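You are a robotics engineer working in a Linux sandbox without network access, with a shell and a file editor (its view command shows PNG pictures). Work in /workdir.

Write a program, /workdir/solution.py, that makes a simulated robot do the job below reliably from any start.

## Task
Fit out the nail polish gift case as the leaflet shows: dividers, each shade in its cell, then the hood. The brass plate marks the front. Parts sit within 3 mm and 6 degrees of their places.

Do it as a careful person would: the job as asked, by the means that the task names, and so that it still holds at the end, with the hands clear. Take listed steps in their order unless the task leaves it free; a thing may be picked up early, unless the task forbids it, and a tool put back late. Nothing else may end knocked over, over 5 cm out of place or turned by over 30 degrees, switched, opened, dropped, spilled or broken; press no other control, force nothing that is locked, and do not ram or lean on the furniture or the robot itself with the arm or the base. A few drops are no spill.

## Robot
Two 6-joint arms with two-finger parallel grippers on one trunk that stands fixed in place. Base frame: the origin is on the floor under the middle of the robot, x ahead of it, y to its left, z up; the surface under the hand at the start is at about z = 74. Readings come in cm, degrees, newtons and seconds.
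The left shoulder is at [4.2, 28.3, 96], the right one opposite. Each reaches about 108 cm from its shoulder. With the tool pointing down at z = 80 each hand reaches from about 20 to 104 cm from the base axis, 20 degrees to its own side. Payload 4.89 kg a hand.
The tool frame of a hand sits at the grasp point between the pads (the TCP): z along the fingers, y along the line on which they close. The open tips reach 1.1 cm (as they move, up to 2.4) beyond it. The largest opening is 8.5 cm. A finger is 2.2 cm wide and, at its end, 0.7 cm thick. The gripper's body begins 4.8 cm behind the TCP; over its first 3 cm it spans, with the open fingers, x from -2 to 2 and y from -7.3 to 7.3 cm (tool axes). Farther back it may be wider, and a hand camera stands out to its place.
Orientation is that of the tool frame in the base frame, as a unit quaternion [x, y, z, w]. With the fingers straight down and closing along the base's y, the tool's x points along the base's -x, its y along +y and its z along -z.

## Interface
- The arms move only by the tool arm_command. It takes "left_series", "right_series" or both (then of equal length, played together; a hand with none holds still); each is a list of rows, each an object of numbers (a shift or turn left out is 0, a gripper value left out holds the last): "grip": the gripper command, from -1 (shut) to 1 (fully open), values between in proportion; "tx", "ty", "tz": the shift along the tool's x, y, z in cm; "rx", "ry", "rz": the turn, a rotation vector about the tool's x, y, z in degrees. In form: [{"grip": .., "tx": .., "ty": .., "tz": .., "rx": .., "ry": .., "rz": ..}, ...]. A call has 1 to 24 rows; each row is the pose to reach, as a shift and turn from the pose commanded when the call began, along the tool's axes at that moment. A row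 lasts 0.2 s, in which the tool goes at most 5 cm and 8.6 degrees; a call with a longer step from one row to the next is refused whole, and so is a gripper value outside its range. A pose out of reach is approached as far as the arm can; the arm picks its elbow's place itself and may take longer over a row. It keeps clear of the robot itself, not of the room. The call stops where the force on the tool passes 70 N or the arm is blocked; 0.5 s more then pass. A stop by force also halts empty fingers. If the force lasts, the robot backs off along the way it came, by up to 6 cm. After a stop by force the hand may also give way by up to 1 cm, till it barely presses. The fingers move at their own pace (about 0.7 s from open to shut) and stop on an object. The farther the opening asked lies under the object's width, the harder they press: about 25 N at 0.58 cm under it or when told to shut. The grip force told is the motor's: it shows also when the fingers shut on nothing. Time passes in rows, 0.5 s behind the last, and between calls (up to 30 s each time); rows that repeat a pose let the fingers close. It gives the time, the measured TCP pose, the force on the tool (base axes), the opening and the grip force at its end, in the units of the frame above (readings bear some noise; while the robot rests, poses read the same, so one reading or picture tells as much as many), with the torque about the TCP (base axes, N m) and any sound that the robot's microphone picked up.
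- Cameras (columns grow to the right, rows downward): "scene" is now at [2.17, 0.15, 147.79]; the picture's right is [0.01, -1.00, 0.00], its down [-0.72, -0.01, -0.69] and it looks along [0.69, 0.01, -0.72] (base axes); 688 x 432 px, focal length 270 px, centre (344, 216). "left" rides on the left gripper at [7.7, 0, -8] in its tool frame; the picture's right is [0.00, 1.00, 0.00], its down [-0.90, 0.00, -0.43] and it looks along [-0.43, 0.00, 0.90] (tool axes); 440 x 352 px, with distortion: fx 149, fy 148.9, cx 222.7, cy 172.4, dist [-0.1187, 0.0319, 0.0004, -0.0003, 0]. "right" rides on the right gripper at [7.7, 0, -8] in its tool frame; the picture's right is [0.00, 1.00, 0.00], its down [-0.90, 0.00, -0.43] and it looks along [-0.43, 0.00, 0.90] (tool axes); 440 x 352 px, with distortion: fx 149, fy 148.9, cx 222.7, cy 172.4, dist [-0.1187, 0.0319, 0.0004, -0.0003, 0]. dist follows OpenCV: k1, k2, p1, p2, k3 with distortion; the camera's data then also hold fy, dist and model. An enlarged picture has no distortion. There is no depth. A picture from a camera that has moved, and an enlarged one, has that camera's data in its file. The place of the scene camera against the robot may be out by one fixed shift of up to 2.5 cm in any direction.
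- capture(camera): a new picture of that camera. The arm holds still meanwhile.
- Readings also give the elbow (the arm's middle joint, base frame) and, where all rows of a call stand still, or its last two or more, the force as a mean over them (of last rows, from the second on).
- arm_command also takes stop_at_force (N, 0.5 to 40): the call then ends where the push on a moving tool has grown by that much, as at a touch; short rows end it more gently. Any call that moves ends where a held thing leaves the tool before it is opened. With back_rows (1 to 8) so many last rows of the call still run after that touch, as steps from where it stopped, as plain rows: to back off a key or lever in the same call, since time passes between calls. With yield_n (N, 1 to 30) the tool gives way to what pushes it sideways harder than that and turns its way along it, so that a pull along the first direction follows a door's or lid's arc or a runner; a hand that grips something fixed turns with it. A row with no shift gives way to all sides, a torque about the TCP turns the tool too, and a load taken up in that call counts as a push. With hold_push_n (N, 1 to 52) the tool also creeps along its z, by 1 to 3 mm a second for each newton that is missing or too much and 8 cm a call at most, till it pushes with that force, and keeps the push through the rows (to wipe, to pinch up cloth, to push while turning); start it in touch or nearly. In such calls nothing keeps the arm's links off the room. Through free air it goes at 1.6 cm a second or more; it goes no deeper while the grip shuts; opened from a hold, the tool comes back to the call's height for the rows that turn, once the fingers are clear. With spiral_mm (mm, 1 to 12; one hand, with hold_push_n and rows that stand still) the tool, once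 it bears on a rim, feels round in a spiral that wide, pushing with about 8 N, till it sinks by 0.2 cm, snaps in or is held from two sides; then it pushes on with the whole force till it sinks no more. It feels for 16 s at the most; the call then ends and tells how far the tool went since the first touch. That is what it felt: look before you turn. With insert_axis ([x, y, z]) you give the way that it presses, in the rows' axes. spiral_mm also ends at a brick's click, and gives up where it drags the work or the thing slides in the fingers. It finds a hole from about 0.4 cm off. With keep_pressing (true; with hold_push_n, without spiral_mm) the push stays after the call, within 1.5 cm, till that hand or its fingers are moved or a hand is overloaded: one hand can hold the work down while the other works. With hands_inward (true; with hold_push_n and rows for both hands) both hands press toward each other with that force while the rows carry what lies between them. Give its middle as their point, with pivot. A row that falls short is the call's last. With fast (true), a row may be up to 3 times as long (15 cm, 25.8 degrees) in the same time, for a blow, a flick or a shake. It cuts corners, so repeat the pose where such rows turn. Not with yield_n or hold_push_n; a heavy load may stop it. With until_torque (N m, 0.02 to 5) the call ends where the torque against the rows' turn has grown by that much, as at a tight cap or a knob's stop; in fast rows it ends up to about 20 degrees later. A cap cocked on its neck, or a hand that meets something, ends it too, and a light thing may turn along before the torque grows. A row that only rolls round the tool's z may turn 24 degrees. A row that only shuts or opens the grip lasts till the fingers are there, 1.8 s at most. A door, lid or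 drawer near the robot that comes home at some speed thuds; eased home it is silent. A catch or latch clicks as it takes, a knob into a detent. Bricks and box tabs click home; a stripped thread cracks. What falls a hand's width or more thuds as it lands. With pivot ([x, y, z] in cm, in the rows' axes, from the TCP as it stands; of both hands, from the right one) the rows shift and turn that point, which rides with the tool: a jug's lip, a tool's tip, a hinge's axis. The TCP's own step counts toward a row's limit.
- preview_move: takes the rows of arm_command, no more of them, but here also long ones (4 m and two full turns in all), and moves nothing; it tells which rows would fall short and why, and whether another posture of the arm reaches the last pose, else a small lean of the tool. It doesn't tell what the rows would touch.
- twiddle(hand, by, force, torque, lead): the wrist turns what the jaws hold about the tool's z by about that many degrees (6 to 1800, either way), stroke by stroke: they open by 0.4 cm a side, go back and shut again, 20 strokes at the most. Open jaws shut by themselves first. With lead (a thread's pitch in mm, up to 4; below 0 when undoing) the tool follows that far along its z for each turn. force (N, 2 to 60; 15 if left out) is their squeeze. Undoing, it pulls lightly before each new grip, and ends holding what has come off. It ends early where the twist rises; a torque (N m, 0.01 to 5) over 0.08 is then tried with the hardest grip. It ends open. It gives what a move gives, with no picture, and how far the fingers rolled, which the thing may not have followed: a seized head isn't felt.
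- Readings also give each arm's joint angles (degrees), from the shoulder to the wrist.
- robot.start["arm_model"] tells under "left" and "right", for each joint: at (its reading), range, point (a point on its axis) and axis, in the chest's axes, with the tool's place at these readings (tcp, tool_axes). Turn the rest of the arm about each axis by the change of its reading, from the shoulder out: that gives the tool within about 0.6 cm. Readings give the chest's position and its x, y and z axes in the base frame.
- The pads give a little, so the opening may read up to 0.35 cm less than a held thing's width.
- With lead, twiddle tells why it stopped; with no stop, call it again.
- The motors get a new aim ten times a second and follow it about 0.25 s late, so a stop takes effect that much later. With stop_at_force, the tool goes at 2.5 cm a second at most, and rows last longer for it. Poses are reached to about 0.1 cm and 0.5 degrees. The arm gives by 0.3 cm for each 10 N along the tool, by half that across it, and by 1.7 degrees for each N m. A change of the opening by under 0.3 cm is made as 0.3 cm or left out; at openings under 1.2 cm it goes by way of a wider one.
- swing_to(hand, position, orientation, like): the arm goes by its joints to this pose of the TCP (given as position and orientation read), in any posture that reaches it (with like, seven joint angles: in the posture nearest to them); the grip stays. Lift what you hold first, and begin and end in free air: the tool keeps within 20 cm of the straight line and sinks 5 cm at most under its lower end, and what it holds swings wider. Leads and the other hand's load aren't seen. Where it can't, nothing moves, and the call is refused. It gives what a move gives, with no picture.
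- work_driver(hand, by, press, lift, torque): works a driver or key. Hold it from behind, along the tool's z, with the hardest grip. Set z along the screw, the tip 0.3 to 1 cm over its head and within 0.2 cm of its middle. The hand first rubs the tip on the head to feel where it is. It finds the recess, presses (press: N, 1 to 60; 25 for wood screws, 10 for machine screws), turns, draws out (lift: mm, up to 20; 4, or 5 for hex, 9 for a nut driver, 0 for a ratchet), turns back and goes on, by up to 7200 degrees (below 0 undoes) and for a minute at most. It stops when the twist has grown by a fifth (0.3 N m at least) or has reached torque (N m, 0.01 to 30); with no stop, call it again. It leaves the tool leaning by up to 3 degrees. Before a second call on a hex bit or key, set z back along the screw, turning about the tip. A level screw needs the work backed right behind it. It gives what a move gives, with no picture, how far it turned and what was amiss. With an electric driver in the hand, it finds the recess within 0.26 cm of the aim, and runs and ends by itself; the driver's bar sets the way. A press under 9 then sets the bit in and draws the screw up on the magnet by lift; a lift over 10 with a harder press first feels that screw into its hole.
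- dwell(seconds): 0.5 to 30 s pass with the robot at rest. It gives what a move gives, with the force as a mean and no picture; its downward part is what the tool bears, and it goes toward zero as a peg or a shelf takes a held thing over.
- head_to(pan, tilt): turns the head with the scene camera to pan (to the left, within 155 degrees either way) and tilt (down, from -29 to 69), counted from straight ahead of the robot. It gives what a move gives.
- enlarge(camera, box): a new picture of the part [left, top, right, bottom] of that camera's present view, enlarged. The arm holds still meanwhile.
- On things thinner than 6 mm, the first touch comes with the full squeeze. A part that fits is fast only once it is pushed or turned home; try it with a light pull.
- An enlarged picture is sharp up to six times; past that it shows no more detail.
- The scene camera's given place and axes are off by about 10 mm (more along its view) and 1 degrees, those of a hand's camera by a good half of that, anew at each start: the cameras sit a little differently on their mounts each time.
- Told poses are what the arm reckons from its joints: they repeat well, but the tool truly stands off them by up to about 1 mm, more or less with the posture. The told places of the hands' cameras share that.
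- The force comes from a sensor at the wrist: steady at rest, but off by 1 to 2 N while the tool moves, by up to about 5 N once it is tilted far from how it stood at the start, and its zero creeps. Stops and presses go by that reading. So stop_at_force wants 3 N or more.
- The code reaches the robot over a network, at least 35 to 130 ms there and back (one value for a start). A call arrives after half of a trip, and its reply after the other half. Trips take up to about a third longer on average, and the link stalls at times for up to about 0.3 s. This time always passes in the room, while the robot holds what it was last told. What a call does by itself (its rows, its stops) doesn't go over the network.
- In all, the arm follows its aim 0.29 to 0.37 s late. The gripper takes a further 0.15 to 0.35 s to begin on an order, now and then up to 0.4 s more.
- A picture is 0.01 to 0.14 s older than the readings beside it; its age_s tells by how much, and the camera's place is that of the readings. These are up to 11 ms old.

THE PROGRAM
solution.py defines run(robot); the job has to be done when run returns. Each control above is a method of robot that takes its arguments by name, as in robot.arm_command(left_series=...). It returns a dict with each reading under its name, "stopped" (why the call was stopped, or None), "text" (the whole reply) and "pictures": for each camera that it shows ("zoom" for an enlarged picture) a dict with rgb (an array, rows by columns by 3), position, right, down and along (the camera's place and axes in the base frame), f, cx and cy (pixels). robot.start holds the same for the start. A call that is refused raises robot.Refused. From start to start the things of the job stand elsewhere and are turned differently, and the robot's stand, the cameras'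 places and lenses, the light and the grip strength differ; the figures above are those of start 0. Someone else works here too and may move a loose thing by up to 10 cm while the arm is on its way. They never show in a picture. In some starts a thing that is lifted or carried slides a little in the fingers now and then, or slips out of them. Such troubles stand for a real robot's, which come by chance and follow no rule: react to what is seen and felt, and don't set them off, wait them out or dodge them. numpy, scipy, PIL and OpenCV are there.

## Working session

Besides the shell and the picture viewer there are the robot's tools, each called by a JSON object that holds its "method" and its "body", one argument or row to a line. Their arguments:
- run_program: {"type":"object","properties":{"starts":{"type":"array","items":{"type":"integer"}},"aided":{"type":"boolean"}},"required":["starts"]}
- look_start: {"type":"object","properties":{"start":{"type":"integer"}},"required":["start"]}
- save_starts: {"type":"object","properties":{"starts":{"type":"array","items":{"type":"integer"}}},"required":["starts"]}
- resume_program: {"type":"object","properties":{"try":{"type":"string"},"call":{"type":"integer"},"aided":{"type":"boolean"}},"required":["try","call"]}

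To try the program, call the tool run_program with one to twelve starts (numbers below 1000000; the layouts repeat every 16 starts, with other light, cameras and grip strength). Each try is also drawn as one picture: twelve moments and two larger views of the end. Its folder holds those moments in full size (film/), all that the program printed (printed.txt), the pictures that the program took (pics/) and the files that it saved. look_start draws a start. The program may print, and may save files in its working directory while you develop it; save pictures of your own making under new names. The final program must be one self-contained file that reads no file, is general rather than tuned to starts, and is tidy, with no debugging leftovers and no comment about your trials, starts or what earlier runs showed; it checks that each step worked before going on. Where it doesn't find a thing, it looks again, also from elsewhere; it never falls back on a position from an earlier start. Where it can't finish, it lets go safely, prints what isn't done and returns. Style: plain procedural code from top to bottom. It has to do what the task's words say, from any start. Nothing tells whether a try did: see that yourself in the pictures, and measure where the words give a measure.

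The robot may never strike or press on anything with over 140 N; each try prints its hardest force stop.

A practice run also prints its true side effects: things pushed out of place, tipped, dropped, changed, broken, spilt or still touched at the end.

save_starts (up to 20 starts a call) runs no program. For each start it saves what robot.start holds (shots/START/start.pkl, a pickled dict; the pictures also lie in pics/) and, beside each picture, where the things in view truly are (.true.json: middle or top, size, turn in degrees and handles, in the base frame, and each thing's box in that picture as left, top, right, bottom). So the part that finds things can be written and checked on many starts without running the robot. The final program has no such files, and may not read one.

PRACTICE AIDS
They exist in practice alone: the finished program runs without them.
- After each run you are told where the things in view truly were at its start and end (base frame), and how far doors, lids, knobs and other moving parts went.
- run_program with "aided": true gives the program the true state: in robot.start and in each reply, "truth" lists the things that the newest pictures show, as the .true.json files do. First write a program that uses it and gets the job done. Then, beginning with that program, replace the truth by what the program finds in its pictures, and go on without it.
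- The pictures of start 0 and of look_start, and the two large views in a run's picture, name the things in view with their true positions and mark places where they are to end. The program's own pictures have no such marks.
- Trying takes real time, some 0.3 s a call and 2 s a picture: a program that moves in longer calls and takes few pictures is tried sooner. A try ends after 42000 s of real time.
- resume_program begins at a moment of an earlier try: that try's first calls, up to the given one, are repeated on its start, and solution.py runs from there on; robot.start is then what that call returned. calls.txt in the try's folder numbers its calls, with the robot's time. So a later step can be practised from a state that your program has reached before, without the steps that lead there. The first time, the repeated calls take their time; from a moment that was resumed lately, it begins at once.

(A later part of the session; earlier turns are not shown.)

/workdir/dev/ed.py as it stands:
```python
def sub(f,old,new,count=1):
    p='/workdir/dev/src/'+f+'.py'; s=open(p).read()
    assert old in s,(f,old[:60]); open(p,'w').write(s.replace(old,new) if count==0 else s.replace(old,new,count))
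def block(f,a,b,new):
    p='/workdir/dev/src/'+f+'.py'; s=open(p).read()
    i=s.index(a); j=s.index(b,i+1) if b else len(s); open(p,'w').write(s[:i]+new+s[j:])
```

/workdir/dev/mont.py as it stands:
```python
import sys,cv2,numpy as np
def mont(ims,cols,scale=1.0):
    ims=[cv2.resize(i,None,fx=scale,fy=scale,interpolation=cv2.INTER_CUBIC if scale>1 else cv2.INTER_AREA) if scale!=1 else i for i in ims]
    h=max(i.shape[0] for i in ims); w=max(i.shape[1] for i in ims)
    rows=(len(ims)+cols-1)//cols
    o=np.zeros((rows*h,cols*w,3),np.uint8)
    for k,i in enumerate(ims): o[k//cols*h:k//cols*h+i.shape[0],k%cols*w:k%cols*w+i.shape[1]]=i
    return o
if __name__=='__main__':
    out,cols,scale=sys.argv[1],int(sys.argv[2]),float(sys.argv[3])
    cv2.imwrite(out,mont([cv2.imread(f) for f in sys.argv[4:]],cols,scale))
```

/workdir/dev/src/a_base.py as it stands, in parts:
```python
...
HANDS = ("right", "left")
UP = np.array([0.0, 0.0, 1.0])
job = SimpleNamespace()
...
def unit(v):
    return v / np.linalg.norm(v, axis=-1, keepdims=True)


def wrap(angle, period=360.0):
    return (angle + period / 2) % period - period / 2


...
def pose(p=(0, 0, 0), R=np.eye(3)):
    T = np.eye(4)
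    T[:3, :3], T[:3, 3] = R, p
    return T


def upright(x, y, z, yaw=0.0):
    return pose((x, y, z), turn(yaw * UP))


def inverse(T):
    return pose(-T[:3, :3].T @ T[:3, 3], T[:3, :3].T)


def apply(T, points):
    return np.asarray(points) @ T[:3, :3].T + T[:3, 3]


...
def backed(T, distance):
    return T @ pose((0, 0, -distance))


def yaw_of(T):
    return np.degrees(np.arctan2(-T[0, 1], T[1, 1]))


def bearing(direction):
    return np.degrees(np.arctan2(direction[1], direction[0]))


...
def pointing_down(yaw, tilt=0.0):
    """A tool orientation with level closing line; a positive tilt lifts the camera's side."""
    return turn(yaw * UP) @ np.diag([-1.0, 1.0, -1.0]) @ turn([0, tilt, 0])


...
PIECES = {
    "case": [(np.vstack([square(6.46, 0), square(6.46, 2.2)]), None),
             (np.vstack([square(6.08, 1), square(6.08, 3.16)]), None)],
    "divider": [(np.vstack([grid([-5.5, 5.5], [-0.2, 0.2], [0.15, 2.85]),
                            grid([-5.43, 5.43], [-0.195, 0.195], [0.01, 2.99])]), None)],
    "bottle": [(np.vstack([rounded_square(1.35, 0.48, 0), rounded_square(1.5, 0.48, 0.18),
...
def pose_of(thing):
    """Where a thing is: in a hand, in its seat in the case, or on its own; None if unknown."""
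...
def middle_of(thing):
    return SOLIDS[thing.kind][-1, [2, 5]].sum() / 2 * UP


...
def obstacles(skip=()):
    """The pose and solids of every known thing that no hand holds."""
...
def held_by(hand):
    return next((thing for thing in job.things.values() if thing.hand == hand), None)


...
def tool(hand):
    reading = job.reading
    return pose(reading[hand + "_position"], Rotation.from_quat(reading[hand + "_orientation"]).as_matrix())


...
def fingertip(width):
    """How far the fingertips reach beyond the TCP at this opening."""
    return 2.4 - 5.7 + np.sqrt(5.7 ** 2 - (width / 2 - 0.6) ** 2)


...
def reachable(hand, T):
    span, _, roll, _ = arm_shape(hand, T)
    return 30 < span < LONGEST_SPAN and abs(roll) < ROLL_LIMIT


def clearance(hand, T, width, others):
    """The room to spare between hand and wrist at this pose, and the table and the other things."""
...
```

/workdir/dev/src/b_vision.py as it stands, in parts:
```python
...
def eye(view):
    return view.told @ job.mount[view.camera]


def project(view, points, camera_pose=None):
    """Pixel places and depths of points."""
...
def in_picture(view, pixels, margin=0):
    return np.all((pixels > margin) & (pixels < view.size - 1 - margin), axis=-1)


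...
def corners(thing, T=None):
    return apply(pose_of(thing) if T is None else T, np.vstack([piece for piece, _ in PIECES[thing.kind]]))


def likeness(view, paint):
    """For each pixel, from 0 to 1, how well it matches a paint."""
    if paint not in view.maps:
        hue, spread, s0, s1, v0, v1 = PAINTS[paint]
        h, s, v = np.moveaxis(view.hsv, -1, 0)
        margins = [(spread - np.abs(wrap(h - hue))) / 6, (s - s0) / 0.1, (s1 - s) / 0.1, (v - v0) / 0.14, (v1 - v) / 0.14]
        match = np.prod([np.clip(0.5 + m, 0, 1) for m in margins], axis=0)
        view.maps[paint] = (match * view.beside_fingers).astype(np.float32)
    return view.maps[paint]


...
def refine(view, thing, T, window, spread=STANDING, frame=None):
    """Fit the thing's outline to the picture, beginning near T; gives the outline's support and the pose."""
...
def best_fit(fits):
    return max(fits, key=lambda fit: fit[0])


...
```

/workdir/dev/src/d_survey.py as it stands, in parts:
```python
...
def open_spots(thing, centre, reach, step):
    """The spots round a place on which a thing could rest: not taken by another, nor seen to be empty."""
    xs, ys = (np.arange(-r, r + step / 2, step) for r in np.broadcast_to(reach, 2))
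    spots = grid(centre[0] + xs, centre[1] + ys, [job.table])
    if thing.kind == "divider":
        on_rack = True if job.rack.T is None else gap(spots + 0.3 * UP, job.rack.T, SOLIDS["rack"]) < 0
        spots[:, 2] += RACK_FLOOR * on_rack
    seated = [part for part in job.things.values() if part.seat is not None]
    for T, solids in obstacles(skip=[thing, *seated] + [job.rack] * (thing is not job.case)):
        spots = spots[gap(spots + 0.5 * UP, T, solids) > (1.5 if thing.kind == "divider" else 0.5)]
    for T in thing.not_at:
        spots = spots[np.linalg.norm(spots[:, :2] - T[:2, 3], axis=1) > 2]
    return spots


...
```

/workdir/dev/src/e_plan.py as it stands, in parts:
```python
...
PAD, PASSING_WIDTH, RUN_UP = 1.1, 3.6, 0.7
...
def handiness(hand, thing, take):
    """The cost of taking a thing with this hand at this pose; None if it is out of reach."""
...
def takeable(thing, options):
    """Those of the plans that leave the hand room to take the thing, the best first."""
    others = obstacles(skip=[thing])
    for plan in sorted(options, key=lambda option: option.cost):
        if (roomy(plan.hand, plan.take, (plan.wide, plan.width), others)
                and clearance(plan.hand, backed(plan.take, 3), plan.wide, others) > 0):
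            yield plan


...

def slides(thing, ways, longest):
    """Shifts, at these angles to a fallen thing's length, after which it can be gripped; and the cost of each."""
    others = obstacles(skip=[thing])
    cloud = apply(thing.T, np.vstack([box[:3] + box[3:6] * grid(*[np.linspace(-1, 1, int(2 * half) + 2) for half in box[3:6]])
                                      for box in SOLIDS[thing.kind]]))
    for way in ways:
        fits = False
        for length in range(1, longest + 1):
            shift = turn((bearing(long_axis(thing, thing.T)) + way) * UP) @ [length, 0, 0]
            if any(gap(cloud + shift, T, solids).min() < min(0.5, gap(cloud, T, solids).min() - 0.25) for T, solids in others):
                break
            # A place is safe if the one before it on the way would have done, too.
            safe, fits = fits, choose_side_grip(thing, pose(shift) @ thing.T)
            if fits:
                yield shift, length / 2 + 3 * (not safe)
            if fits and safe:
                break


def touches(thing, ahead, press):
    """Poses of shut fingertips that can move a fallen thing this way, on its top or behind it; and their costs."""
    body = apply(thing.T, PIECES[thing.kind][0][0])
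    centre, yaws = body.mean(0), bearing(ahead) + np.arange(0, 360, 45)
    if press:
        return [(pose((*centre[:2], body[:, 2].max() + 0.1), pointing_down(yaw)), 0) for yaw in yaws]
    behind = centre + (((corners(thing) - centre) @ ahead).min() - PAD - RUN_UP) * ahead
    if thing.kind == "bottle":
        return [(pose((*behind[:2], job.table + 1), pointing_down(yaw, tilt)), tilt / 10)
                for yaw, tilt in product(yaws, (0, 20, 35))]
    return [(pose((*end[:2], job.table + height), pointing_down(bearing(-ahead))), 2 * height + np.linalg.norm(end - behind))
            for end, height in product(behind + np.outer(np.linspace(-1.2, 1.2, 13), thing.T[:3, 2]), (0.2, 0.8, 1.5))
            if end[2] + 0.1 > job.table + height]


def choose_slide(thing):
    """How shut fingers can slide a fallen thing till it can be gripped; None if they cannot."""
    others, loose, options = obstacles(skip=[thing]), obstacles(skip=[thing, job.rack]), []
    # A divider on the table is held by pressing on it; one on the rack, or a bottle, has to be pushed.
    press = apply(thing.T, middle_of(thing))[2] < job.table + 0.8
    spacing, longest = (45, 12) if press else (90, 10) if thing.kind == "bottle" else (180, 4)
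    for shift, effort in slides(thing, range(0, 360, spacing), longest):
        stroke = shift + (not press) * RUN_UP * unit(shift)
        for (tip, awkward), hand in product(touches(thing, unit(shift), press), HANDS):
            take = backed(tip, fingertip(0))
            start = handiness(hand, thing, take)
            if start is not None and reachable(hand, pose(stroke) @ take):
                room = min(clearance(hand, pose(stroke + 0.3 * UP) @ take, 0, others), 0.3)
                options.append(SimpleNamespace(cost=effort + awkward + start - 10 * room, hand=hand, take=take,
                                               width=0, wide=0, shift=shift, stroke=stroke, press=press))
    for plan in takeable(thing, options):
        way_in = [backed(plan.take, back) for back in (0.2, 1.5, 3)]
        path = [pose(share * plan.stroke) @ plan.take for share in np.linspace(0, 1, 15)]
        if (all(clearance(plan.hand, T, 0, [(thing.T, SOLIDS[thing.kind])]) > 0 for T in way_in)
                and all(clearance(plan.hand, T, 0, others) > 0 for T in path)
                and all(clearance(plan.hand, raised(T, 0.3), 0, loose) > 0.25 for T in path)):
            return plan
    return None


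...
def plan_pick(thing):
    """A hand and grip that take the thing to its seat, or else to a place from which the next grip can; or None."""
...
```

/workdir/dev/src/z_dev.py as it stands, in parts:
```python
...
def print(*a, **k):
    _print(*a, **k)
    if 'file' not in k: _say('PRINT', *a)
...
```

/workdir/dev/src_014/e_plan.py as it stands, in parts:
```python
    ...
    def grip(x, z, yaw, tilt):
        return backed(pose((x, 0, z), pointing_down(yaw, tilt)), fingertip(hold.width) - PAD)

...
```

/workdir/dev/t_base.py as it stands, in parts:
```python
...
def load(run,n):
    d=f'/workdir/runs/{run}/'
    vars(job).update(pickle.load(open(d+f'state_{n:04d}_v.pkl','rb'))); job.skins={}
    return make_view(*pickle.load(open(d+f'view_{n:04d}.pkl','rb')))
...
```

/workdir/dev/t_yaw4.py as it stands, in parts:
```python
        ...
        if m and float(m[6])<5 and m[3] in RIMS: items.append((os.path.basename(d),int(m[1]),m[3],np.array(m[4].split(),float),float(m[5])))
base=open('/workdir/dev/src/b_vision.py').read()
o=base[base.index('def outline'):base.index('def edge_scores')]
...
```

View /workdir/dev/a.png

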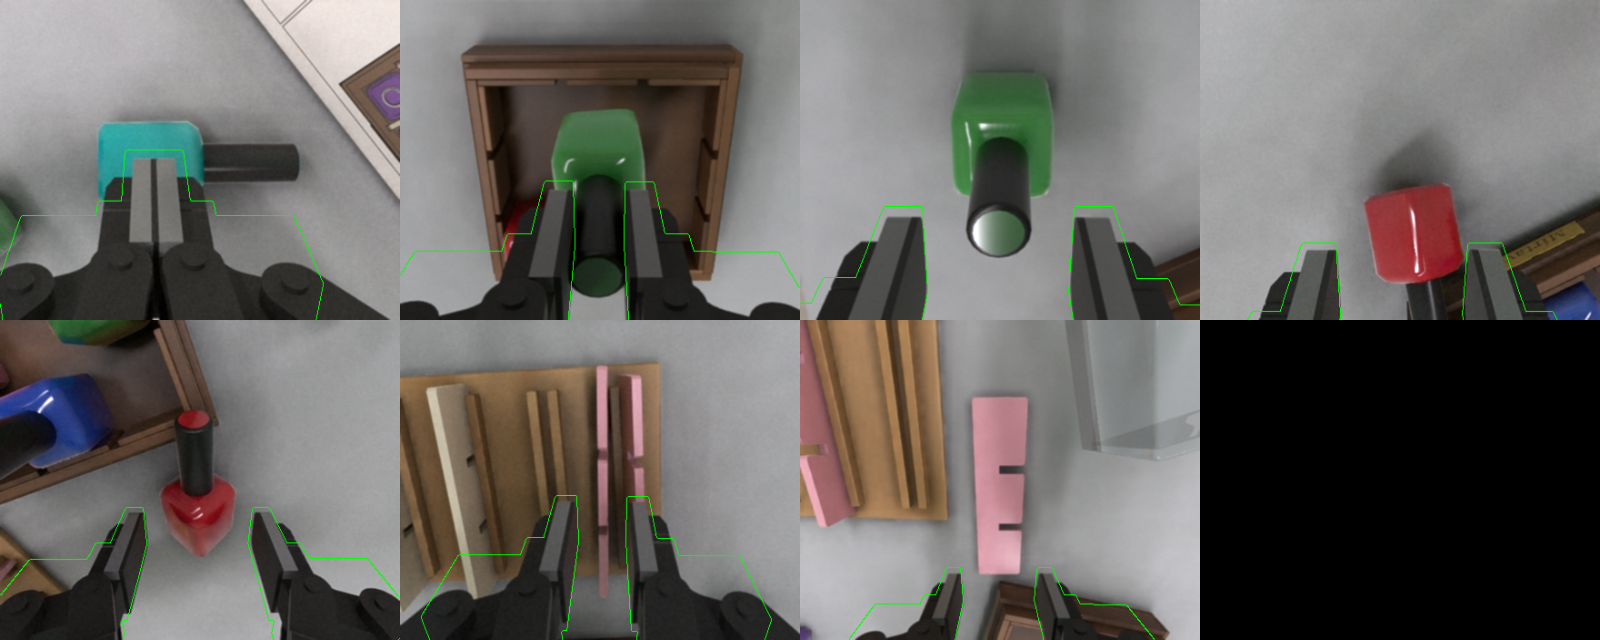

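```bash
cd /workdir/dev && cat > e.py <<'E'
from ed import *
block('e_plan','def touches','    for plan in takeable(thing, options):\n        way_in','''def touches(thing, ahead):
    """Poses of shut fingertips that can move a fallen thing this way, their costs, and whether they press on its top."""
    body = apply(thing.T, PIECES[thing.kind][0][0])
    centre, yaws = body.mean(0), bearing(ahead) + np.arange(0, 360, 45)
    top = (*centre[:2], body[:, 2].max() + 0.1)
    behind = centre + (((corners(thing) - centre) @ ahead).min() - PAD - RUN_UP) * ahead
    if thing.kind == "bottle":
        for yaw, tilt in product(yaws, (0, 20, 35)):
            yield pose((*behind[:2], job.table + 1), pointing_down(yaw, tilt)), tilt / 10, False
            yield pose(top, pointing_down(yaw, tilt)) @ pose((PAD * (tilt > 0), 0, 0)), 3 + tilt / 5, True
    elif not on_rack(thing):
        for yaw in yaws:
            yield pose(top, pointing_down(yaw)), 0, True
    else:
        for z, height in product(np.linspace(-1.2, 1.2, 13), (0.2, 0.8, 1.5)):
            end = behind + z * thing.T[:3, 2]
            if end[2] + 0.1 > job.table + height:
                yield pose((*end[:2], job.table + height), pointing_down(bearing(-ahead))), 2 * height + abs(z), False


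def choose_slide(thing):
    """How shut fingers can slide a fallen thing till it can be gripped; None if they cannot."""
    others, loose, options = obstacles(skip=[thing]), obstacles(skip=[thing, job.rack]), []
    for shift, effort in slides(thing):
        for (tip, awkward, press), hand in product(touches(thing, unit(shift)), HANDS):
            take, stroke = backed(tip, fingertip(0)), shift + (not press) * RUN_UP * unit(shift)
            start = handiness(hand, thing, take)
            if start is not None and reachable(hand, pose(stroke) @ take):
                room = min(clearance(hand, pose(stroke + 0.3 * UP) @ take, 0, others), 0.3)
                options.append(SimpleNamespace(cost=effort + awkward + start - 10 * room, hand=hand, take=take,
                                               width=0, wide=0, shift=shift, stroke=stroke, press=press))
''')
block('e_plan','def slides','    others = obs','''def on_rack(thing):
    return thing.kind == "divider" and apply(thing.T, middle_of(thing))[2] > job.table + 0.8


def slides(thing):
    """Shifts after which a fallen thing can be gripped, and the cost of each; on the rack it keeps to its length."""
    spacing, longest = (180, 4) if on_rack(thing) else (45, 12)
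''')
sub('e_plan','for way in ways:\n        fits','for way in range(0, 360, spacing):\n        fits')
sub('d_survey','on_rack = True','racked = True'); sub('d_survey','RACK_FLOOR * on_rack','RACK_FLOOR * racked')
sub('b_vision','(match * view.beside_fingers).astype','(match * view.beside_fingers if paint == "black" else match).astype')
E
python3 e.py; cat > t.py <<'E'
from t_base import *
from multiprocessing import Pool
v=load('020_start24',375)
for t in job.things.values(): t.lying=False
th=job.things['purple polish']; th.failed=[]
t0=time.time(); p=plan_pick(th); print(p and (p.hand,p.take[:3,3],round(yaw_of(p.take)),round(np.degrees(np.arccos(-p.take[2,2]))),p.stroke,getattr(p,'press',0),round(p.cost,2)),round(time.time()-t0,1))
rows=pickle.load(open('held.pkl','rb'))
def f(r):
    run,n,c,dz,dy=r
    v=load(run,n); th=held_by(v.camera)
    if th is None or th.kind!='bottle' or getattr(th,'lying',False) or th.grip[2,2]>-0.65: return None
    for t in job.things.values():
        if not hasattr(t,'astray'): t.astray=False
    T=v.tool@inverse(th.grip)
    fits=[refine(v,th,T@upright(0,0,-z),0.35,[0.05,0.05,0.4,0.3,0.3,5],T) for z in (0,0.8,1.6,2.2)]
    s,S=best_fit(fits); o=inverse(T)@S
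    return (run,n,c,dz,dy,round(s,2),round(o[2,3],2),round(yaw_of(o),1),round(np.degrees(np.arccos(-th.grip[2,2]))),round(wrap(yaw_of(th.grip),90)))
with Pool(2) as P: R=[r for r in P.map(f,rows) if r]
pickle.dump(R,open('held_fit.pkl','wb'))
e=np.array([r[7]-r[4] for r in R]); s=np.array([r[5] for r in R])
print(len(R),'err',np.percentile(abs(e),[50,80,90,95,99,100]),'share',np.percentile(s,[0,5,20,50,90]))
for r,x in zip(R,e):
    if abs(x)>2 or abs(r[4])>2.4: print(*r,'ERR' if abs(x)>2 else '')
E
time OMP_NUM_THREADS=1 python3 t.py
```

```text
('left', array([89.3 , -1.62, 79.74]), -173, 20, array([3.97, 0.51, 0.  ]), True, np.float64(7.22)) 1.3
377 err [ 0.7   2.    3.14  4.42  6.82 10.2 ] share [0.08 0.24 0.4  0.65 1.  ]
012_start16 179 orange -0.08 -3.5 0.29 0.05 -2.3 0 -30 
012_start16 182 orange -0.09 -3.5 0.55 -0.02 2.3 0 -30 ERR
012_start16 222 green -0.06 2.4 0.57 -0.54 -3.7 0 15 ERR
012_start16 225 green -0.05 2.8 0.44 -0.13 -1.6 0 15 ERR
012_start16 285 teal -0.05 2.0 0.56 -0.42 -1.8 0 30 ERR
012_start16 302 blue -0.09 4.8 0.6 -0.21 2.7 0 15 ERR
012_start16 305 blue -0.03 4.7 0.51 -0.23 7.8 0 15 ERR
012_start17 212 green -0.0 -0.4 0.38 0.04 3.0 0 -15 ERR
012_start17 273 teal -0.01 -1.1 0.36 -0.18 3.6 0 -15 ERR
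012_start17 276 teal -0.02 -1.0 0.5 0.01 1.7 0 -15 ERR
012_start17 314 purple -0.07 -0.3 0.41 -0.22 3.8 0 -15 ERR
012_start17 317 purple 0.0 -0.2 0.47 -0.27 3.0 0 -15 ERR
012_start18 342 purple -0.03 0.7 0.37 -0.33 -2.5 0 30 ERR
012_start27 162 orange -2.17 -3.6 0.34 -2.37 -2.6 0 -15 
012_start27 165 orange -2.19 -4.2 0.58 -2.39 -3.7 0 -15 
012_start27 172 orange -2.17 -4.0 0.61 -2.3 -3.8 0 -15 
012_start27 180 orange -2.18 -3.6 0.62 -2.35 -3.6 0 -15 
012_start27 188 orange -2.21 -3.6 0.64 -2.35 1.0 0 -15 ERR
012_start27 194 orange -2.15 -3.6 0.57 -2.27 -3.9 0 -15 
012_start27 215 orange 0.09 2.3 0.59 -0.36 -4.5 0 15 ERR
012_start27 218 orange 0.0 2.3 0.51 -0.04 0.1 0 15 ERR
012_start27 329 teal -0.14 1.5 0.46 -0.18 -1.4 0 -45 ERR
012_start27 348 blue 0.03 -1.4 0.51 -0.32 1.0 0 -15 ERR
012_start27 351 blue 0.03 -1.4 0.53 -0.04 4.8 0 -15 ERR
012_start30 174 orange -0.01 -0.1 0.4 -0.57 2.7 0 -15 ERR
012_start30 197 red 0.05 0.2 0.39 -0.16 -2.5 0 15 ERR
012_start30 200 red -0.02 0.8 0.57 -0.02 -3.1 0 15 ERR
012_start30 284 teal 0.06 2.3 0.41 -0.68 -0.6 1 30 ERR
012_start30 303 blue 0.01 1.2 0.42 -0.27 -2.5 0 30 ERR
012_start30 324 purple 0.02 -0.5 0.17 -1.35 2.3 0 -45 ERR
012_start31 212 green 0.02 -0.8 0.34 -0.22 2.2 0 -30 ERR
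012_start31 327 purple -0.08 -0.7 0.53 0.06 3.5 0 0 ERR
013_start20 193 red -0.03 -0.0 0.47 0.0 -2.1 0 30 ERR
013_start20 210 green 0.05 -0.7 0.46 -0.11 4.0 0 -30 ERR
013_start20 235 white -0.03 0.2 0.87 0.12 2.6 0 0 ERR
013_start20 291 teal -0.04 3.1 0.62 0.11 3.2 0 15 
013_start20 294 teal -0.02 3.2 0.41 -0.05 8.1 0 15 ERR
013_start20 318 blue -0.04 -0.1 0.39 0.09 2.7 0 30 ERR
013_start21 163 yellow -0.03 -3.3 0.86 0.16 -3.3 34 -15 
013_start21 166 yellow -0.08 -2.9 0.9 0.17 -3.7 34 -15 
013_start21 240 green -0.05 1.3 0.19 -0.16 -1.1 0 30 ERR
013_start21 310 teal 0.03 0.4 0.62 -0.06 -2.6 10 -15 ERR
013_start22 179 orange -0.03 -1.0 0.67 -0.24 5.3 0 -15 ERR
013_start22 182 orange 0.04 -0.5 0.55 0.01 -3.4 0 -15 ERR
013_start22 202 red -0.02 -0.6 0.41 -0.05 1.7 0 30 ERR
013_start22 296 teal 0.01 -1.4 0.56 0.0 -3.7 10 -15 ERR
013_start23 167 orange -0.01 -0.3 0.36 -0.59 6.6 0 -15 ERR
013_start23 214 green -0.05 0.6 0.45 -0.01 -2.4 10 30 ERR
013_start23 275 teal -0.03 -0.5 0.76 0.24 -3.3 45 45 ERR
013_start23 295 blue -0.01 0.7 0.41 -0.12 -1.7 9 15 ERR
013_start23 298 blue -0.1 0.7 0.57 -0.03 3.5 9 15 ERR
013_start23 316 purple -0.3 4.4 0.61 -0.09 2.6 0 15 
013_start23 319 purple -0.28 4.9 0.51 -0.18 1.6 0 15 ERR
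013_start24 221 green 0.0 0.1 0.3 -1.54 -3.6 0 30 ERR
013_start24 305 blue 0.0 -1.0 0.36 0.11 1.7 0 -15 ERR
013_start24 323 purple -0.07 1.3 0.59 -0.33 -1.3 22 0 ERR
013_start25 168 orange -0.01 1.5 0.39 -0.0 -1.6 0 -45 ERR
013_start25 187 red -0.03 -2.3 0.37 -0.81 2.2 0 -15 ERR
013_start25 212 green -0.04 0.6 0.57 -0.02 -4.8 0 15 ERR
013_start25 293 blue -0.04 1.1 0.68 -0.38 -1.2 0 15 ERR
013_start26 179 orange 0.04 -3.3 0.3 0.1 1.0 0 -30 ERR
013_start26 182 orange 0.06 -3.3 0.46 -0.02 -1.9 0 -30 
013_start26 200 red 0.07 -1.4 0.43 -0.63 1.5 10 30 ERR
013_start26 220 green -0.07 -0.4 0.65 -0.06 -3.3 22 -15 ERR
013_start26 298 teal 0.02 0.8 0.47 -0.22 -3.0 0 30 ERR
013_start26 301 teal 0.07 0.3 0.39 -0.01 -2.6 0 30 ERR
013_start26 318 blue 0.02 1.7 0.87 -0.07 -5.8 22 -15 ERR
013_start26 321 blue 0.04 2.3 0.75 -0.05 -4.3 22 -15 ERR
013_start29 159 yellow 0.03 0.3 0.88 -0.39 -2.6 34 45 ERR
013_start32 255 green 0.01 0.6 0.48 -0.68 -5.8 0 15 ERR
013_start32 258 green 0.01 0.6 0.38 -0.24 -1.5 0 15 ERR
013_start32 356 blue 0.0 0.9 0.49 -0.15 -3.2 0 30 ERR
013_start32 384 purple 0.12 0.4 0.42 -0.42 4.5 10 -15 ERR
013_start33 174 orange -0.46 -5.0 0.84 -0.61 -5.0 12 -15 
013_start33 177 orange -0.47 -5.1 0.65 -0.46 -4.5 12 -15 
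013_start33 216 green -0.06 -0.6 0.35 -0.17 3.2 0 -15 ERR
013_start33 219 green -0.07 -0.6 0.49 -0.07 3.4 0 -15 ERR
013_start33 322 purple -0.04 -5.3 0.79 -0.32 -0.5 0 -15 ERR
013_start33 325 purple -0.08 -4.7 0.44 -0.51 5.5 0 -15 ERR
015_start19 198 orange -0.01 -0.4 0.4 -0.25 -3.2 0 30 ERR
015_start19 201 orange -0.27 1.2 0.4 -0.41 -1.1 0 30 ERR
015_start19 225 red -0.25 1.9 0.56 -0.7 -4.2 0 30 ERR
015_start19 282 pink -0.26 -4.4 1.0 -0.23 -3.3 0 -15 
015_start19 285 pink -0.13 -3.7 1.0 -0.14 -3.3 0 -15 
015_start19 353 purple -0.01 -0.4 0.31 -0.25 2.8 0 -30 ERR
021_start23 116 red -0.13 0.6 0.6 0.03 -1.7 0 0 ERR
021_start23 336 green -0.03 4.3 0.28 0.33 3.0 0 0 
021_start23 339 green -0.15 4.8 0.58 -0.1 -2.6 0 0 ERR
021_start23 399 yellow -0.1 -1.0 0.88 -0.48 1.4 0 0 ERR
021_start28 80 purple -0.04 -1.1 0.65 -0.3 -5.4 45 -45 ERR
021_start28 232 red -0.11 -0.7 0.54 0.06 -3.0 0 0 ERR
021_start28 363 white -0.17 -4.5 0.67 0.13 -6.0 0 0 
real	0m40.019s
user	1m7.680s
sys	0m1.164s
```

```bash
cd /workdir/dev && cat > t.py <<'E'
from t_base import *
from multiprocessing import Pool
import os
rows=pickle.load(open('held.pkl','rb'))
def f(r):
    run,n,c,dz,dy=r
    if run.startswith('02'): return []
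    v=load(run,n); out=[]
    if not getattr(job,'truth',None): return []
    for th in job.parts:
        if th.kind!='bottle' or th.seat is None: continue
        t=[t for t in job.truth if t['name'].startswith(th.paint+' polish')]
        if not t: continue
        T=pose_of(th); cam=apply(inverse(T),eye(v)[:3,3])
        off=np.hypot(*cam[:2])
        if off>7 or not in_picture(v,project(v,corners(th))[0]).all(): continue
        k=np.random.default_rng(n).uniform(-5,5)
        s,S=refine(v,th,T@upright(0,0,0,k),0.35,[0.12,0.12,0.03,0.05,0.05,6],T)
        out.append((run,n,th.paint,off,cam[2],s,wrap(yaw_of(S)-t[0]['yaw'],90),wrap(t[0]['yaw']-yaw_of(T),90)))
    return out
with Pool(2) as P: R=sum(P.map(f,rows),[])
pickle.dump(R,open('seat_fit.pkl','wb'))
a=np.array([r[3:] for r in R])
for lo,hi in ((0,1.5),(1.5,3),(3,4.5),(4.5,7)):
    k=(a[:,0]>=lo)&(a[:,0]<hi)
    if k.any(): print(lo,hi,k.sum(),'err',np.percentile(abs(a[k,3]),[50,80,90,95,99,100]),'share',np.percentile(a[k,2],[0,10,50]),'h',np.median(a[k,1]))
for r in R:
    if r[3]<3 and abs(r[6])>1.8: print(r[:3],np.array(r[3:]))
E
time OMP_NUM_THREADS=1 python3 t.py
```

```text
0 1.5 22 err [0.44 0.62 1.01 2.35 3.57 3.87] share [0.36 0.47 0.66] h 23.774904126365925
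1.5 3 66 err [0.72 3.45 4.34 4.93 6.58 7.27] share [0.45 0.51 0.65] h 23.60076941387802
3 4.5 105 err [ 0.87  3.49  4.36  4.96  6.49 11.46] share [0.41 0.54 0.73] h 24.044782657234393
4.5 7 231 err [1.38 3.83 4.93 5.6  7.67 9.48] share [0.   0.56 0.75] h 24.04478265723438
('012_start16', 282, 'orange') [ 0.52 26.15  0.53  3.87 -2.29]
('012_start17', 255, 'green') [ 2.5  20.85  0.69  1.8  -0.26]
('012_start17', 314, 'teal') [ 2.59 27.11  0.65  4.98 -1.23]
('012_start17', 317, 'teal') [ 2.54 20.77  0.61  3.26 -1.25]
('012_start30', 281, 'orange') [ 0.5  26.68  0.53 -2.42 -0.95]
('013_start20', 315, 'green') [ 2.68 26.57  0.58  3.45 -0.8 ]
('013_start20', 318, 'green') [ 2.66 20.76  0.69  4.07 -0.88]
('013_start21', 307, 'green') [ 2.43 28.91  0.63 -2.06  1.2 ]
('013_start22', 293, 'green') [ 2.49 28.02  0.45 -5.21 -1.49]
('013_start22', 313, 'green') [ 2.75 26.62  0.49  2.76 -1.57]
('013_start22', 316, 'green') [ 2.67 20.84  0.6   4.79 -1.53]
('013_start25', 233, 'green') [ 2.94 21.49  0.54  1.9   0.63]
('013_start25', 251, 'green') [ 2.54 25.7   0.56  3.88  0.6 ]
('013_start25', 254, 'green') [ 2.54 20.13  0.71 -4.55  0.54]
('013_start25', 314, 'orange') [ 2.32 25.77  0.59  4.02  1.51]
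('013_start25', 314, 'green') [ 2.95 25.77  0.55  4.36  0.51]
('013_start25', 317, 'orange') [ 2.29 20.18  0.6   4.32  1.52]
('013_start25', 317, 'green') [ 2.95 20.18  0.74 -3.59  0.52]
('013_start26', 341, 'orange') [ 2.46 26.11  0.65  3.68 -3.42]
('013_start26', 341, 'green') [ 2.71 26.11  0.69  1.85 -0.42]
('013_start26', 344, 'orange') [ 2.45 20.37  0.68  3.4  -3.77]
('013_start26', 344, 'green') [ 2.72 20.37  0.61 -2.37 -0.77]
('013_start32', 384, 'teal') [ 1.94 28.25  0.46  2.88 -0.35]
('013_start33', 261, 'green') [ 2.01 20.76  0.59 -1.94 -1.61]
('013_start33', 325, 'teal') [ 1.96 20.9   0.52  2.06 -0.63]
('015_start19', 331, 'red') [ 2.64 27.75  0.59 -7.27  2.37]
('015_start19', 334, 'red') [ 2.75 21.98  0.57 -6.2   2.32]
real	0m11.524s
user	0m20.284s
sys	0m0.879s
```

```bash
cd /workdir && ls dev dev/src && cat dev/build.sh && wc -l dev/src/*.py && cat dev/src/a_base.py
```

```text
dev:
a.png
b.png
bench.py
bottle.png
build.sh
c.png
case.png
casez.png
e.py
ed.py
fingers.png
held.pkl
held_fit.pkl
hood.png
lib0.py
m0.png
m1.png
m2.png
m3.png
m_bot.py
m_case.py
m_case2.py
m_col.py
m_edges.py
m_hood.py
m_rest.py
meas.py
mont.py
rack.png
rel.py
seat_fit.pkl
src
src_010
src_013
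src_014
src_018
starts.txt
summ.sh
t.py
t1.py
t_base.py
t_div2.py
t_fall.py
t_held.py
t_hood2.py
t_yaw.py
t_yaw2.py
t_yaw3.py
t_yaw4.py
t_yaw5.py
x_bot.py
x_case.npy
x_drop.py
x_small.py

dev/src:
a_base.py
b_vision.py
c_motion.py
d_survey.py
e_plan.py
f_job.py
z_dev.py
#!/bin/bash
cd /workdir/dev
if [ "$1" = final ]; then cat src/[a-y]_*.py > ../solution.py; else cat src/[a-z]_*.py $1 > ../solution.py; fi
python3 -m pyflakes ../solution.py 2>/dev/null; python3 -c "import ast;ast.parse(open('/workdir/solution.py').read())"; wc -l ../solution.py
  329 dev/src/a_base.py
  378 dev/src/b_vision.py
  158 dev/src/c_motion.py
  297 dev/src/d_survey.py
  234 dev/src/e_plan.py
  351 dev/src/f_job.py
   95 dev/src/z_dev.py
 1842 total
"""Fit out the nail polish gift case: the dividers, each shade in its cell, then the hood.

Lengths are in cm and angles in degrees. A pose is a 4 x 4 matrix; a thing's own frame lies in the
middle of its foot, with z up. The case's front, where the brass plate sits, faces along its -y.
"""
from itertools import product
from types import SimpleNamespace

import cv2
import numpy as np
from scipy.spatial.transform import Rotation

HANDS = ("right", "left")
UP = np.array([0.0, 0.0, 1.0])
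job = SimpleNamespace()


class Setback(Exception):
    """A step did not work out; it may be tried again."""


# ------------------------------------------------------------------ geometry

def unit(v):
    return v / np.linalg.norm(v, axis=-1, keepdims=True)


def wrap(angle, period=360.0):
    return (angle + period / 2) % period - period / 2


def turn(rotvec):
    return cv2.Rodrigues(np.radians(np.asarray(rotvec, float)))[0]


def rotvec(R):
    return Rotation.from_matrix(R).as_rotvec(degrees=True)


def pose(p=(0, 0, 0), R=np.eye(3)):
    T = np.eye(4)
    T[:3, :3], T[:3, 3] = R, p
    return T


def upright(x, y, z, yaw=0.0):
    return pose((x, y, z), turn(yaw * UP))


def inverse(T):
    return pose(-T[:3, :3].T @ T[:3, 3], T[:3, :3].T)


def apply(T, points):
    return np.asarray(points) @ T[:3, :3].T + T[:3, 3]


def raised(T, dz):
    return pose((0, 0, dz)) @ T


def backed(T, distance):
    return T @ pose((0, 0, -distance))


def yaw_of(T):
    return np.degrees(np.arctan2(-T[0, 1], T[1, 1]))


def bearing(direction):
    return np.degrees(np.arctan2(direction[1], direction[0]))


def distance_between(A, B):
    return np.linalg.norm(A[:3, 3] - B[:3, 3])


def angle_between(A, B):
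    return np.degrees(np.arccos(np.clip((np.sum(A[:3, :3] * B[:3, :3]) - 1) / 2, -1, 1)))


def pointing_down(yaw, tilt=0.0):
    """A tool orientation with level closing line; a positive tilt lifts the camera's side."""
    return turn(yaw * UP) @ np.diag([-1.0, 1.0, -1.0]) @ turn([0, tilt, 0])


def grid(xs, ys, zs):
    return np.stack(np.meshgrid(xs, ys, zs, indexing="ij"), -1).reshape(-1, 3).astype(float)


def square(half, z):
    return np.array([[half, half, z], [-half, half, z], [-half, -half, z], [half, -half, z]])


def circle(radius, z, count=24):
    a = np.arange(count) * 2 * np.pi / count
    return np.c_[radius * np.cos(a), radius * np.sin(a), np.full(count, z)]


def rounded_square(half, radius, z):
    rim = circle(radius, z, 8)
    return np.vstack([rim + corner for corner in square(half - radius, 0)])


def solid(x0, x1, y0, y1, z0, z1, rounding=0.0):
    return [(x0 + x1) / 2, (y0 + y1) / 2, (z0 + z1) / 2,
            abs(x1 - x0) / 2, abs(y1 - y0) / 2, abs(z1 - z0) / 2, rounding]


def gap(points, T, solids):
    """Distance of each point from the nearest of a thing's solids; below zero inside one."""
    d = np.abs(apply(inverse(T), points)[..., None, :] - solids[:, :3]) - solids[:, 3:6]
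    dx, dy, dz = d[..., 0] + solids[:, 6], d[..., 1] + solids[:, 6], d[..., 2]
    flat = np.hypot(np.maximum(dx, 0), np.maximum(dy, 0)) + np.minimum(np.maximum(dx, dy), 0) - solids[:, 6]
    return (np.hypot(np.maximum(flat, 0), np.maximum(dz, 0)) + np.minimum(np.maximum(flat, dz), 0)).min(-1)


# ------------------------------------------------------------------ the parts

CASE_FLOOR, CASE_LEDGE, CASE_RIM = 0.6, 2.2, 3.2
GROOVE, CELL, CAP_DISC = 1.82, 3.65, 0.61
RACK_FLOOR, RACK_SLOTS = 0.6, (-6, -2, 2, 6)
LEAFLET_LEAN = pose(R=turn([0, 30, 0]))
# The cells' shades, from the back row to the front one and from left to right.
SHADES = (("red", "orange", "yellow"), ("pink", "white", "green"), ("purple", "blue", "teal"))

# Hue and its tolerance, then the ranges of saturation and of brightness (the table's is 1).
PAINTS = {
    "red": (357, 11, 0.46, 2, 0.3, 9), "orange": (21, 9, 0.6, 2, 0.66, 9), "yellow": (49, 10, 0.42, 2, 0.6, 9),
    "pink": (338, 13, 0.2, 0.6, 0.7, 9), "white": (0, 999, -1, 0.14, 1.06, 9), "green": (122, 22, 0.28, 2, 0.3, 9),
    "purple": (273, 18, 0.3, 2, 0.3, 9), "blue": (228, 16, 0.35, 2, 0.3, 9), "teal": (180, 18, 0.35, 2, 0.3, 9),
    "rose": (354, 14, 0.16, 0.55, 0.5, 9), "cream": (38, 14, 0.1, 0.36, 0.66, 9), "wood": (22, 14, 0.22, 0.8, 0.1, 0.95),
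    "brass": (45, 13, 0.34, 2, 0.3, 9), "black": (0, 999, -1, 0.45, -1, 0.42), "grey": (0, 999, -1, 0.14, 0.55, 1.3),
    "paper": (0, 999, -1, 0.17, 1.15, 9),
}

# The glossy rim of a dark shade mirrors the table, so its colour ends this far inside its outline.
RIMS = dict.fromkeys(("red", "orange", "green", "purple", "blue", "teal"), 0.065)

# Convex pieces that make up each outline, with their paint; None is the thing's own paint.
PIECES = {
    "case": [(np.vstack([square(6.46, 0), square(6.46, 2.2)]), None),
             (np.vstack([square(6.08, 1), square(6.08, 3.16)]), None)],
    "divider": [(np.vstack([grid([-5.5, 5.5], [-0.2, 0.2], [0.15, 2.85]),
                            grid([-5.43, 5.43], [-0.195, 0.195], [0.01, 2.99])]), None)],
    "bottle": [(np.vstack([rounded_square(1.35, 0.48, 0), rounded_square(1.5, 0.48, 0.18),
                           rounded_square(1.5, 0.48, 3.29), rounded_square(1.24, 0.48, 3.74)]), None),
               (np.vstack([circle(0.777, 3.8), circle(0.73, 7.45)]), "black")],
    "hood": [(np.vstack([square(6.44, 0), square(6.44, 6.8)]), "glass"),
             (np.vstack([circle(1.2, 6.83), circle(1.2, 6.93)]), None),
             (np.vstack([circle(1.09, 7.1), circle(1.09, 8.7)]), None)],
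    "leaflet": [(apply(LEAFLET_LEAN, grid([0], [-21.15, 21.15], [0.2, 30.4])), None)],
}
PIECES["knob"] = PIECES["hood"][1:]
PIECES["face"] = [(grid([-5.5, 5.5], [-0.2], [0, 3]), None)]

SOLIDS = {kind: np.array(solids) for kind, solids in {
    "case": [solid(-6.46, 6.46, -6.46, 6.46, 0, CASE_FLOOR),
             solid(-6.46, 6.46, 5.28, 6.2, 0, CASE_RIM), solid(-6.46, 6.46, -5.28, -6.2, 0, CASE_RIM),
             solid(5.28, 6.2, -6.46, 6.46, 0, CASE_RIM), solid(-5.28, -6.2, -6.46, 6.46, 0, CASE_RIM)],
    "divider": [solid(-5.5, 5.5, -0.2, 0.2, 0, 3)],
    "bottle": [solid(-1.5, 1.5, -1.5, 1.5, 0, 3.7, 0.48), solid(-0.78, 0.78, -0.78, 0.78, 3.7, 7.5, 0.78)],
    "hood": [solid(-6.44, 6.44, -6.44, 6.44, 0, 6.8), solid(-1.1, 1.1, -1.1, 1.1, 6.8, 8.8, 1.1)],
    "rack": [solid(-6, 6, -8.6, 8.6, -2, RACK_FLOOR)] + [solid(-4.8, 4.8, y - 0.75, y + 0.75, 0, 1.3) for y in RACK_SLOTS],
    "leaflet": [solid(-1, 25, -22.5, 22.5, -2, 31.5)],
}.items()}

# Points at which a thing shows a paint (weight above zero) or does not (below zero).
PROBES = {
    "case": [(np.vstack([grid([-5.8, 5.8], np.linspace(-5.8, 5.8, 7), [1.2, 3.2]),
                         grid(np.linspace(-5.8, 5.8, 7), [-5.8, 5.8], [1.2, 3.2])]), None, 1.0),
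             (np.vstack([grid([-7.8, 7.8], np.linspace(-6, 6, 4), [0, 3.2]),
                         grid(np.linspace(-6, 6, 4), [-7.8, 7.8], [0, 3.2])]), None, -0.8)],
    "divider": [(grid([-5, -3.8, -2.6, -1, 0, 1, 2.6, 3.8, 5], [0], [1.3, 2.1, 2.9]), None, 1.0),
                (grid([-6.3, 6.3], [0], [1.3, 2.9]), None, -0.6),
                (grid([-4, 0, 4], [-0.6, 0.6], [3.1]), None, -0.5)],
    "fallen divider": [(grid([-5, -3.5, -0.8, 0.8, 3.5, 5], [-1, 0, 1], [0.4]), None, 1.0),
                       (grid([-6.4, 6.4], [-1, 1], [0.4]), None, -0.6),
                       (grid([-4, 0, 4], [-2.3, 2.3], [0.4]), None, -0.4)],
    "bottle": [(np.vstack([grid([-1.15, 1.15], [0.3], [0.8, 1.9, 3]),
                           grid([-0.6, 0, 0.6], [1.1], [0.8, 1.9, 3])]), None, 1.0),
               (grid([-0.4, 0, 0.4], [0.6], [4.6, 5.6, 6.6]), "black", 0.8),
               (grid([-2.6, 2.6], [0], [0.8, 1.9, 3]), None, -0.6)],
    "fallen bottle": [(grid([-1.2, -0.1, 1], [-0.9, 0, 0.9], [2.9]), None, 1.0),
                      (grid([3.4, 4.3, 5.2], [-0.3, 0.3], [1.8]), "black", 0.85),
                      (np.vstack([grid([-1, 1], [-3.2, 3.2], [1.5]), grid([-3.6], [-1, 1], [1.5])]), None, -0.6)],
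    "hood": [(np.vstack([circle(0.75, 8.7, 6), circle(0.75, 7.4, 6)]), None, 1.0),
             (circle(2.6, 7.6, 12), "grey", 0.9), (grid([-0.3, 0.3], [-1.6, -2.4], [8.7]), "black", -0.8)],
    "leaflet": [(apply(LEAFLET_LEAN, np.vstack([grid([0], [-20.2, 20.2], np.linspace(1, 29, 8)),
                                                grid([0], np.linspace(-19, 19, 10), [1, 29.7])])), None, 1.0),
                (apply(LEAFLET_LEAN, np.vstack([grid([0], [-22.5, 22.5], np.linspace(1, 29, 8)),
                                                grid([0], np.linspace(-19, 19, 10), [-1.2, 31.8])])), None, -0.9)],
}


def add_thing(name, kind, paint, home=None):
    """A new record of a thing; its home is its place in the case as the leaflet shows it."""
    job.things[name] = SimpleNamespace(name=name, kind=kind, paint=paint, home=home, T=None, seat=None, hand=None, grip=None,
                                       lying=False, astray=False, not_at=[], plan=None, failed=[], misses=0)
    return job.things[name]


def pose_of(thing):
    """Where a thing is: in a hand, in its seat in the case, or on its own; None if unknown."""
    if thing.hand:
        return tool(thing.hand) @ inverse(thing.grip)
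    if thing.seat is not None:
        return job.case.T @ thing.seat
    return thing.T


def fallen(T):
    return bool(T[2, 2] < 0.9)


def middle_of(thing):
    return SOLIDS[thing.kind][-1, [2, 5]].sum() / 2 * UP


def long_axis(thing, T):
    return T[:3, 0 if thing.kind == "divider" else 2]


def obstacles(skip=()):
    """The pose and solids of every known thing that no hand holds."""
    found, skipped = [], [thing.name for thing in skip]
    for thing in job.things.values():
        if thing.name not in skipped and not thing.hand and pose_of(thing) is not None:
            T = pose_of(thing)
            found.append((T @ LEAFLET_LEAN if thing.kind == "leaflet" else T, SOLIDS[thing.kind]))
    return found


def held_by(hand):
    return next((thing for thing in job.things.values() if thing.hand == hand), None)


# ------------------------------------------------------------------ the robot's body

OPEN_WIDTH = 8.5
LONGEST_SPAN = 80.9
ROLL_LIMIT = 166.0
CAMERA_PLACE = pose((7.6, 0, -8), turn([0, -25.6, 0]) @ turn([0, 0, 90]))


def call(control, **arguments):
    """Use one of the robot's controls and keep its readings."""
    try:
        reply = getattr(job.robot, control)(**arguments)
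    except job.robot.Refused as refusal:
        raise Setback(f"{control} was refused: {refusal}") from refusal
    job.reading.update(reply)
    return reply


def tool(hand):
    reading = job.reading
    return pose(reading[hand + "_position"], Rotation.from_quat(reading[hand + "_orientation"]).as_matrix())


def other(hand):
    return HANDS[1 - HANDS.index(hand)]


def opening(hand):
    return job.reading[hand + "_width"]


def fingertip(width):
    """How far the fingertips reach beyond the TCP at this opening."""
    return 2.4 - 5.7 + np.sqrt(5.7 ** 2 - (width / 2 - 0.6) ** 2)


def hand_solids(width):
    """The hand as boxes in the tool frame; the first four are the ends of the fingers."""
    tip, y = fingertip(width), width / 2
    rows = [(1.1, y, y + 0.8, tip - 2.4, tip), (1.1, y, y + 1.35, tip - 4.0, tip - 2.4),
            (1.9, y + 0.2, y + 2.7, tip - 5.8, tip - 4.0), (2.0, y, 5.2 + y / 2, -8.0, tip - 5.8)]
    boxes = [solid(-x, x, side * y0, side * y1, z0, z1) for x, y0, y1, z0, z1 in rows for side in (1, -1)]
    return np.array(boxes + [solid(-2, 2, -3, 3, -8, -4.8), solid(-3.2, 3.2, -6.8, 6.8, -11, -6.6),
                             solid(-4.2, 4.2, -4.2, 4.2, -19, -11), solid(3, 10.8, -2.4, 2.4, -12.5, -7.0)])


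def hand_skin(width):
    """Points on the hand's surface, and the room that each should keep from other things."""
    width = round(width, 1)
    if width not in job.skins:
        points, room = [], []
        for i, box in enumerate(hand_solids(width)):
            spacing = 0.6 if i < 4 else 1.4
            inner = grid(*[np.linspace(-1, 1, int(2 * half / spacing) + 2) for half in box[3:6]])
            inner = inner[np.abs(inner).max(1) > 0.999]
            points.append(box[:3] + inner * box[3:6])
            room.append(np.full(len(inner), 0.15 if i < 4 else 0.6))
        job.skins[width] = np.vstack(points), np.concatenate(room)
    return job.skins[width]


def arm_shape(hand, T):
    """The distance from shoulder to wrist, the arm's heading, the wrist's roll and the wrist's joints."""
    side = 1 if hand == "right" else -1
    x, z = T[:3, 0], T[:3, 2]
    centre = T[:3, 3] - 24.2 * z
    reach = centre - job.shoulder[hand]
    heading = np.arctan2(reach[1], reach[0]) - side * np.arcsin(min(1.0, 13.4 / np.hypot(*reach[:2])))
    across = np.array([-np.sin(heading), np.cos(heading), 0.0])
    out = unit(np.cross(z, across))
    joints = np.array([centre, centre - 10 * out, centre - 10 * out - side * 13.4 * across])
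    roll = np.arctan2(np.cross(out, x) @ z, -out @ x)
    return np.linalg.norm(joints[2] - job.shoulder[hand]), np.degrees(heading), np.degrees(roll), joints


def reachable(hand, T):
    span, _, roll, _ = arm_shape(hand, T)
    return 30 < span < LONGEST_SPAN and abs(roll) < ROLL_LIMIT


def clearance(hand, T, width, others):
    """The room to spare between hand and wrist at this pose, and the table and the other things."""
    skin, room = hand_skin(width)
    points = np.vstack([apply(T, skin), arm_shape(hand, T)[3]])
    room = np.r_[room, 8.0, 8.0, 8.0]
    least = (points[:, 2] - job.table - room).min()
    for place, solids in others:
        size = np.linalg.norm(np.abs(solids[:, :3]) + solids[:, 3:6], axis=1).max()
        near = np.linalg.norm(points - place[:3, 3], axis=1) - room < size + 2
        if near.any():
            least = min(least, (gap(points[near], place, solids) - room[near]).min())
    return least
```

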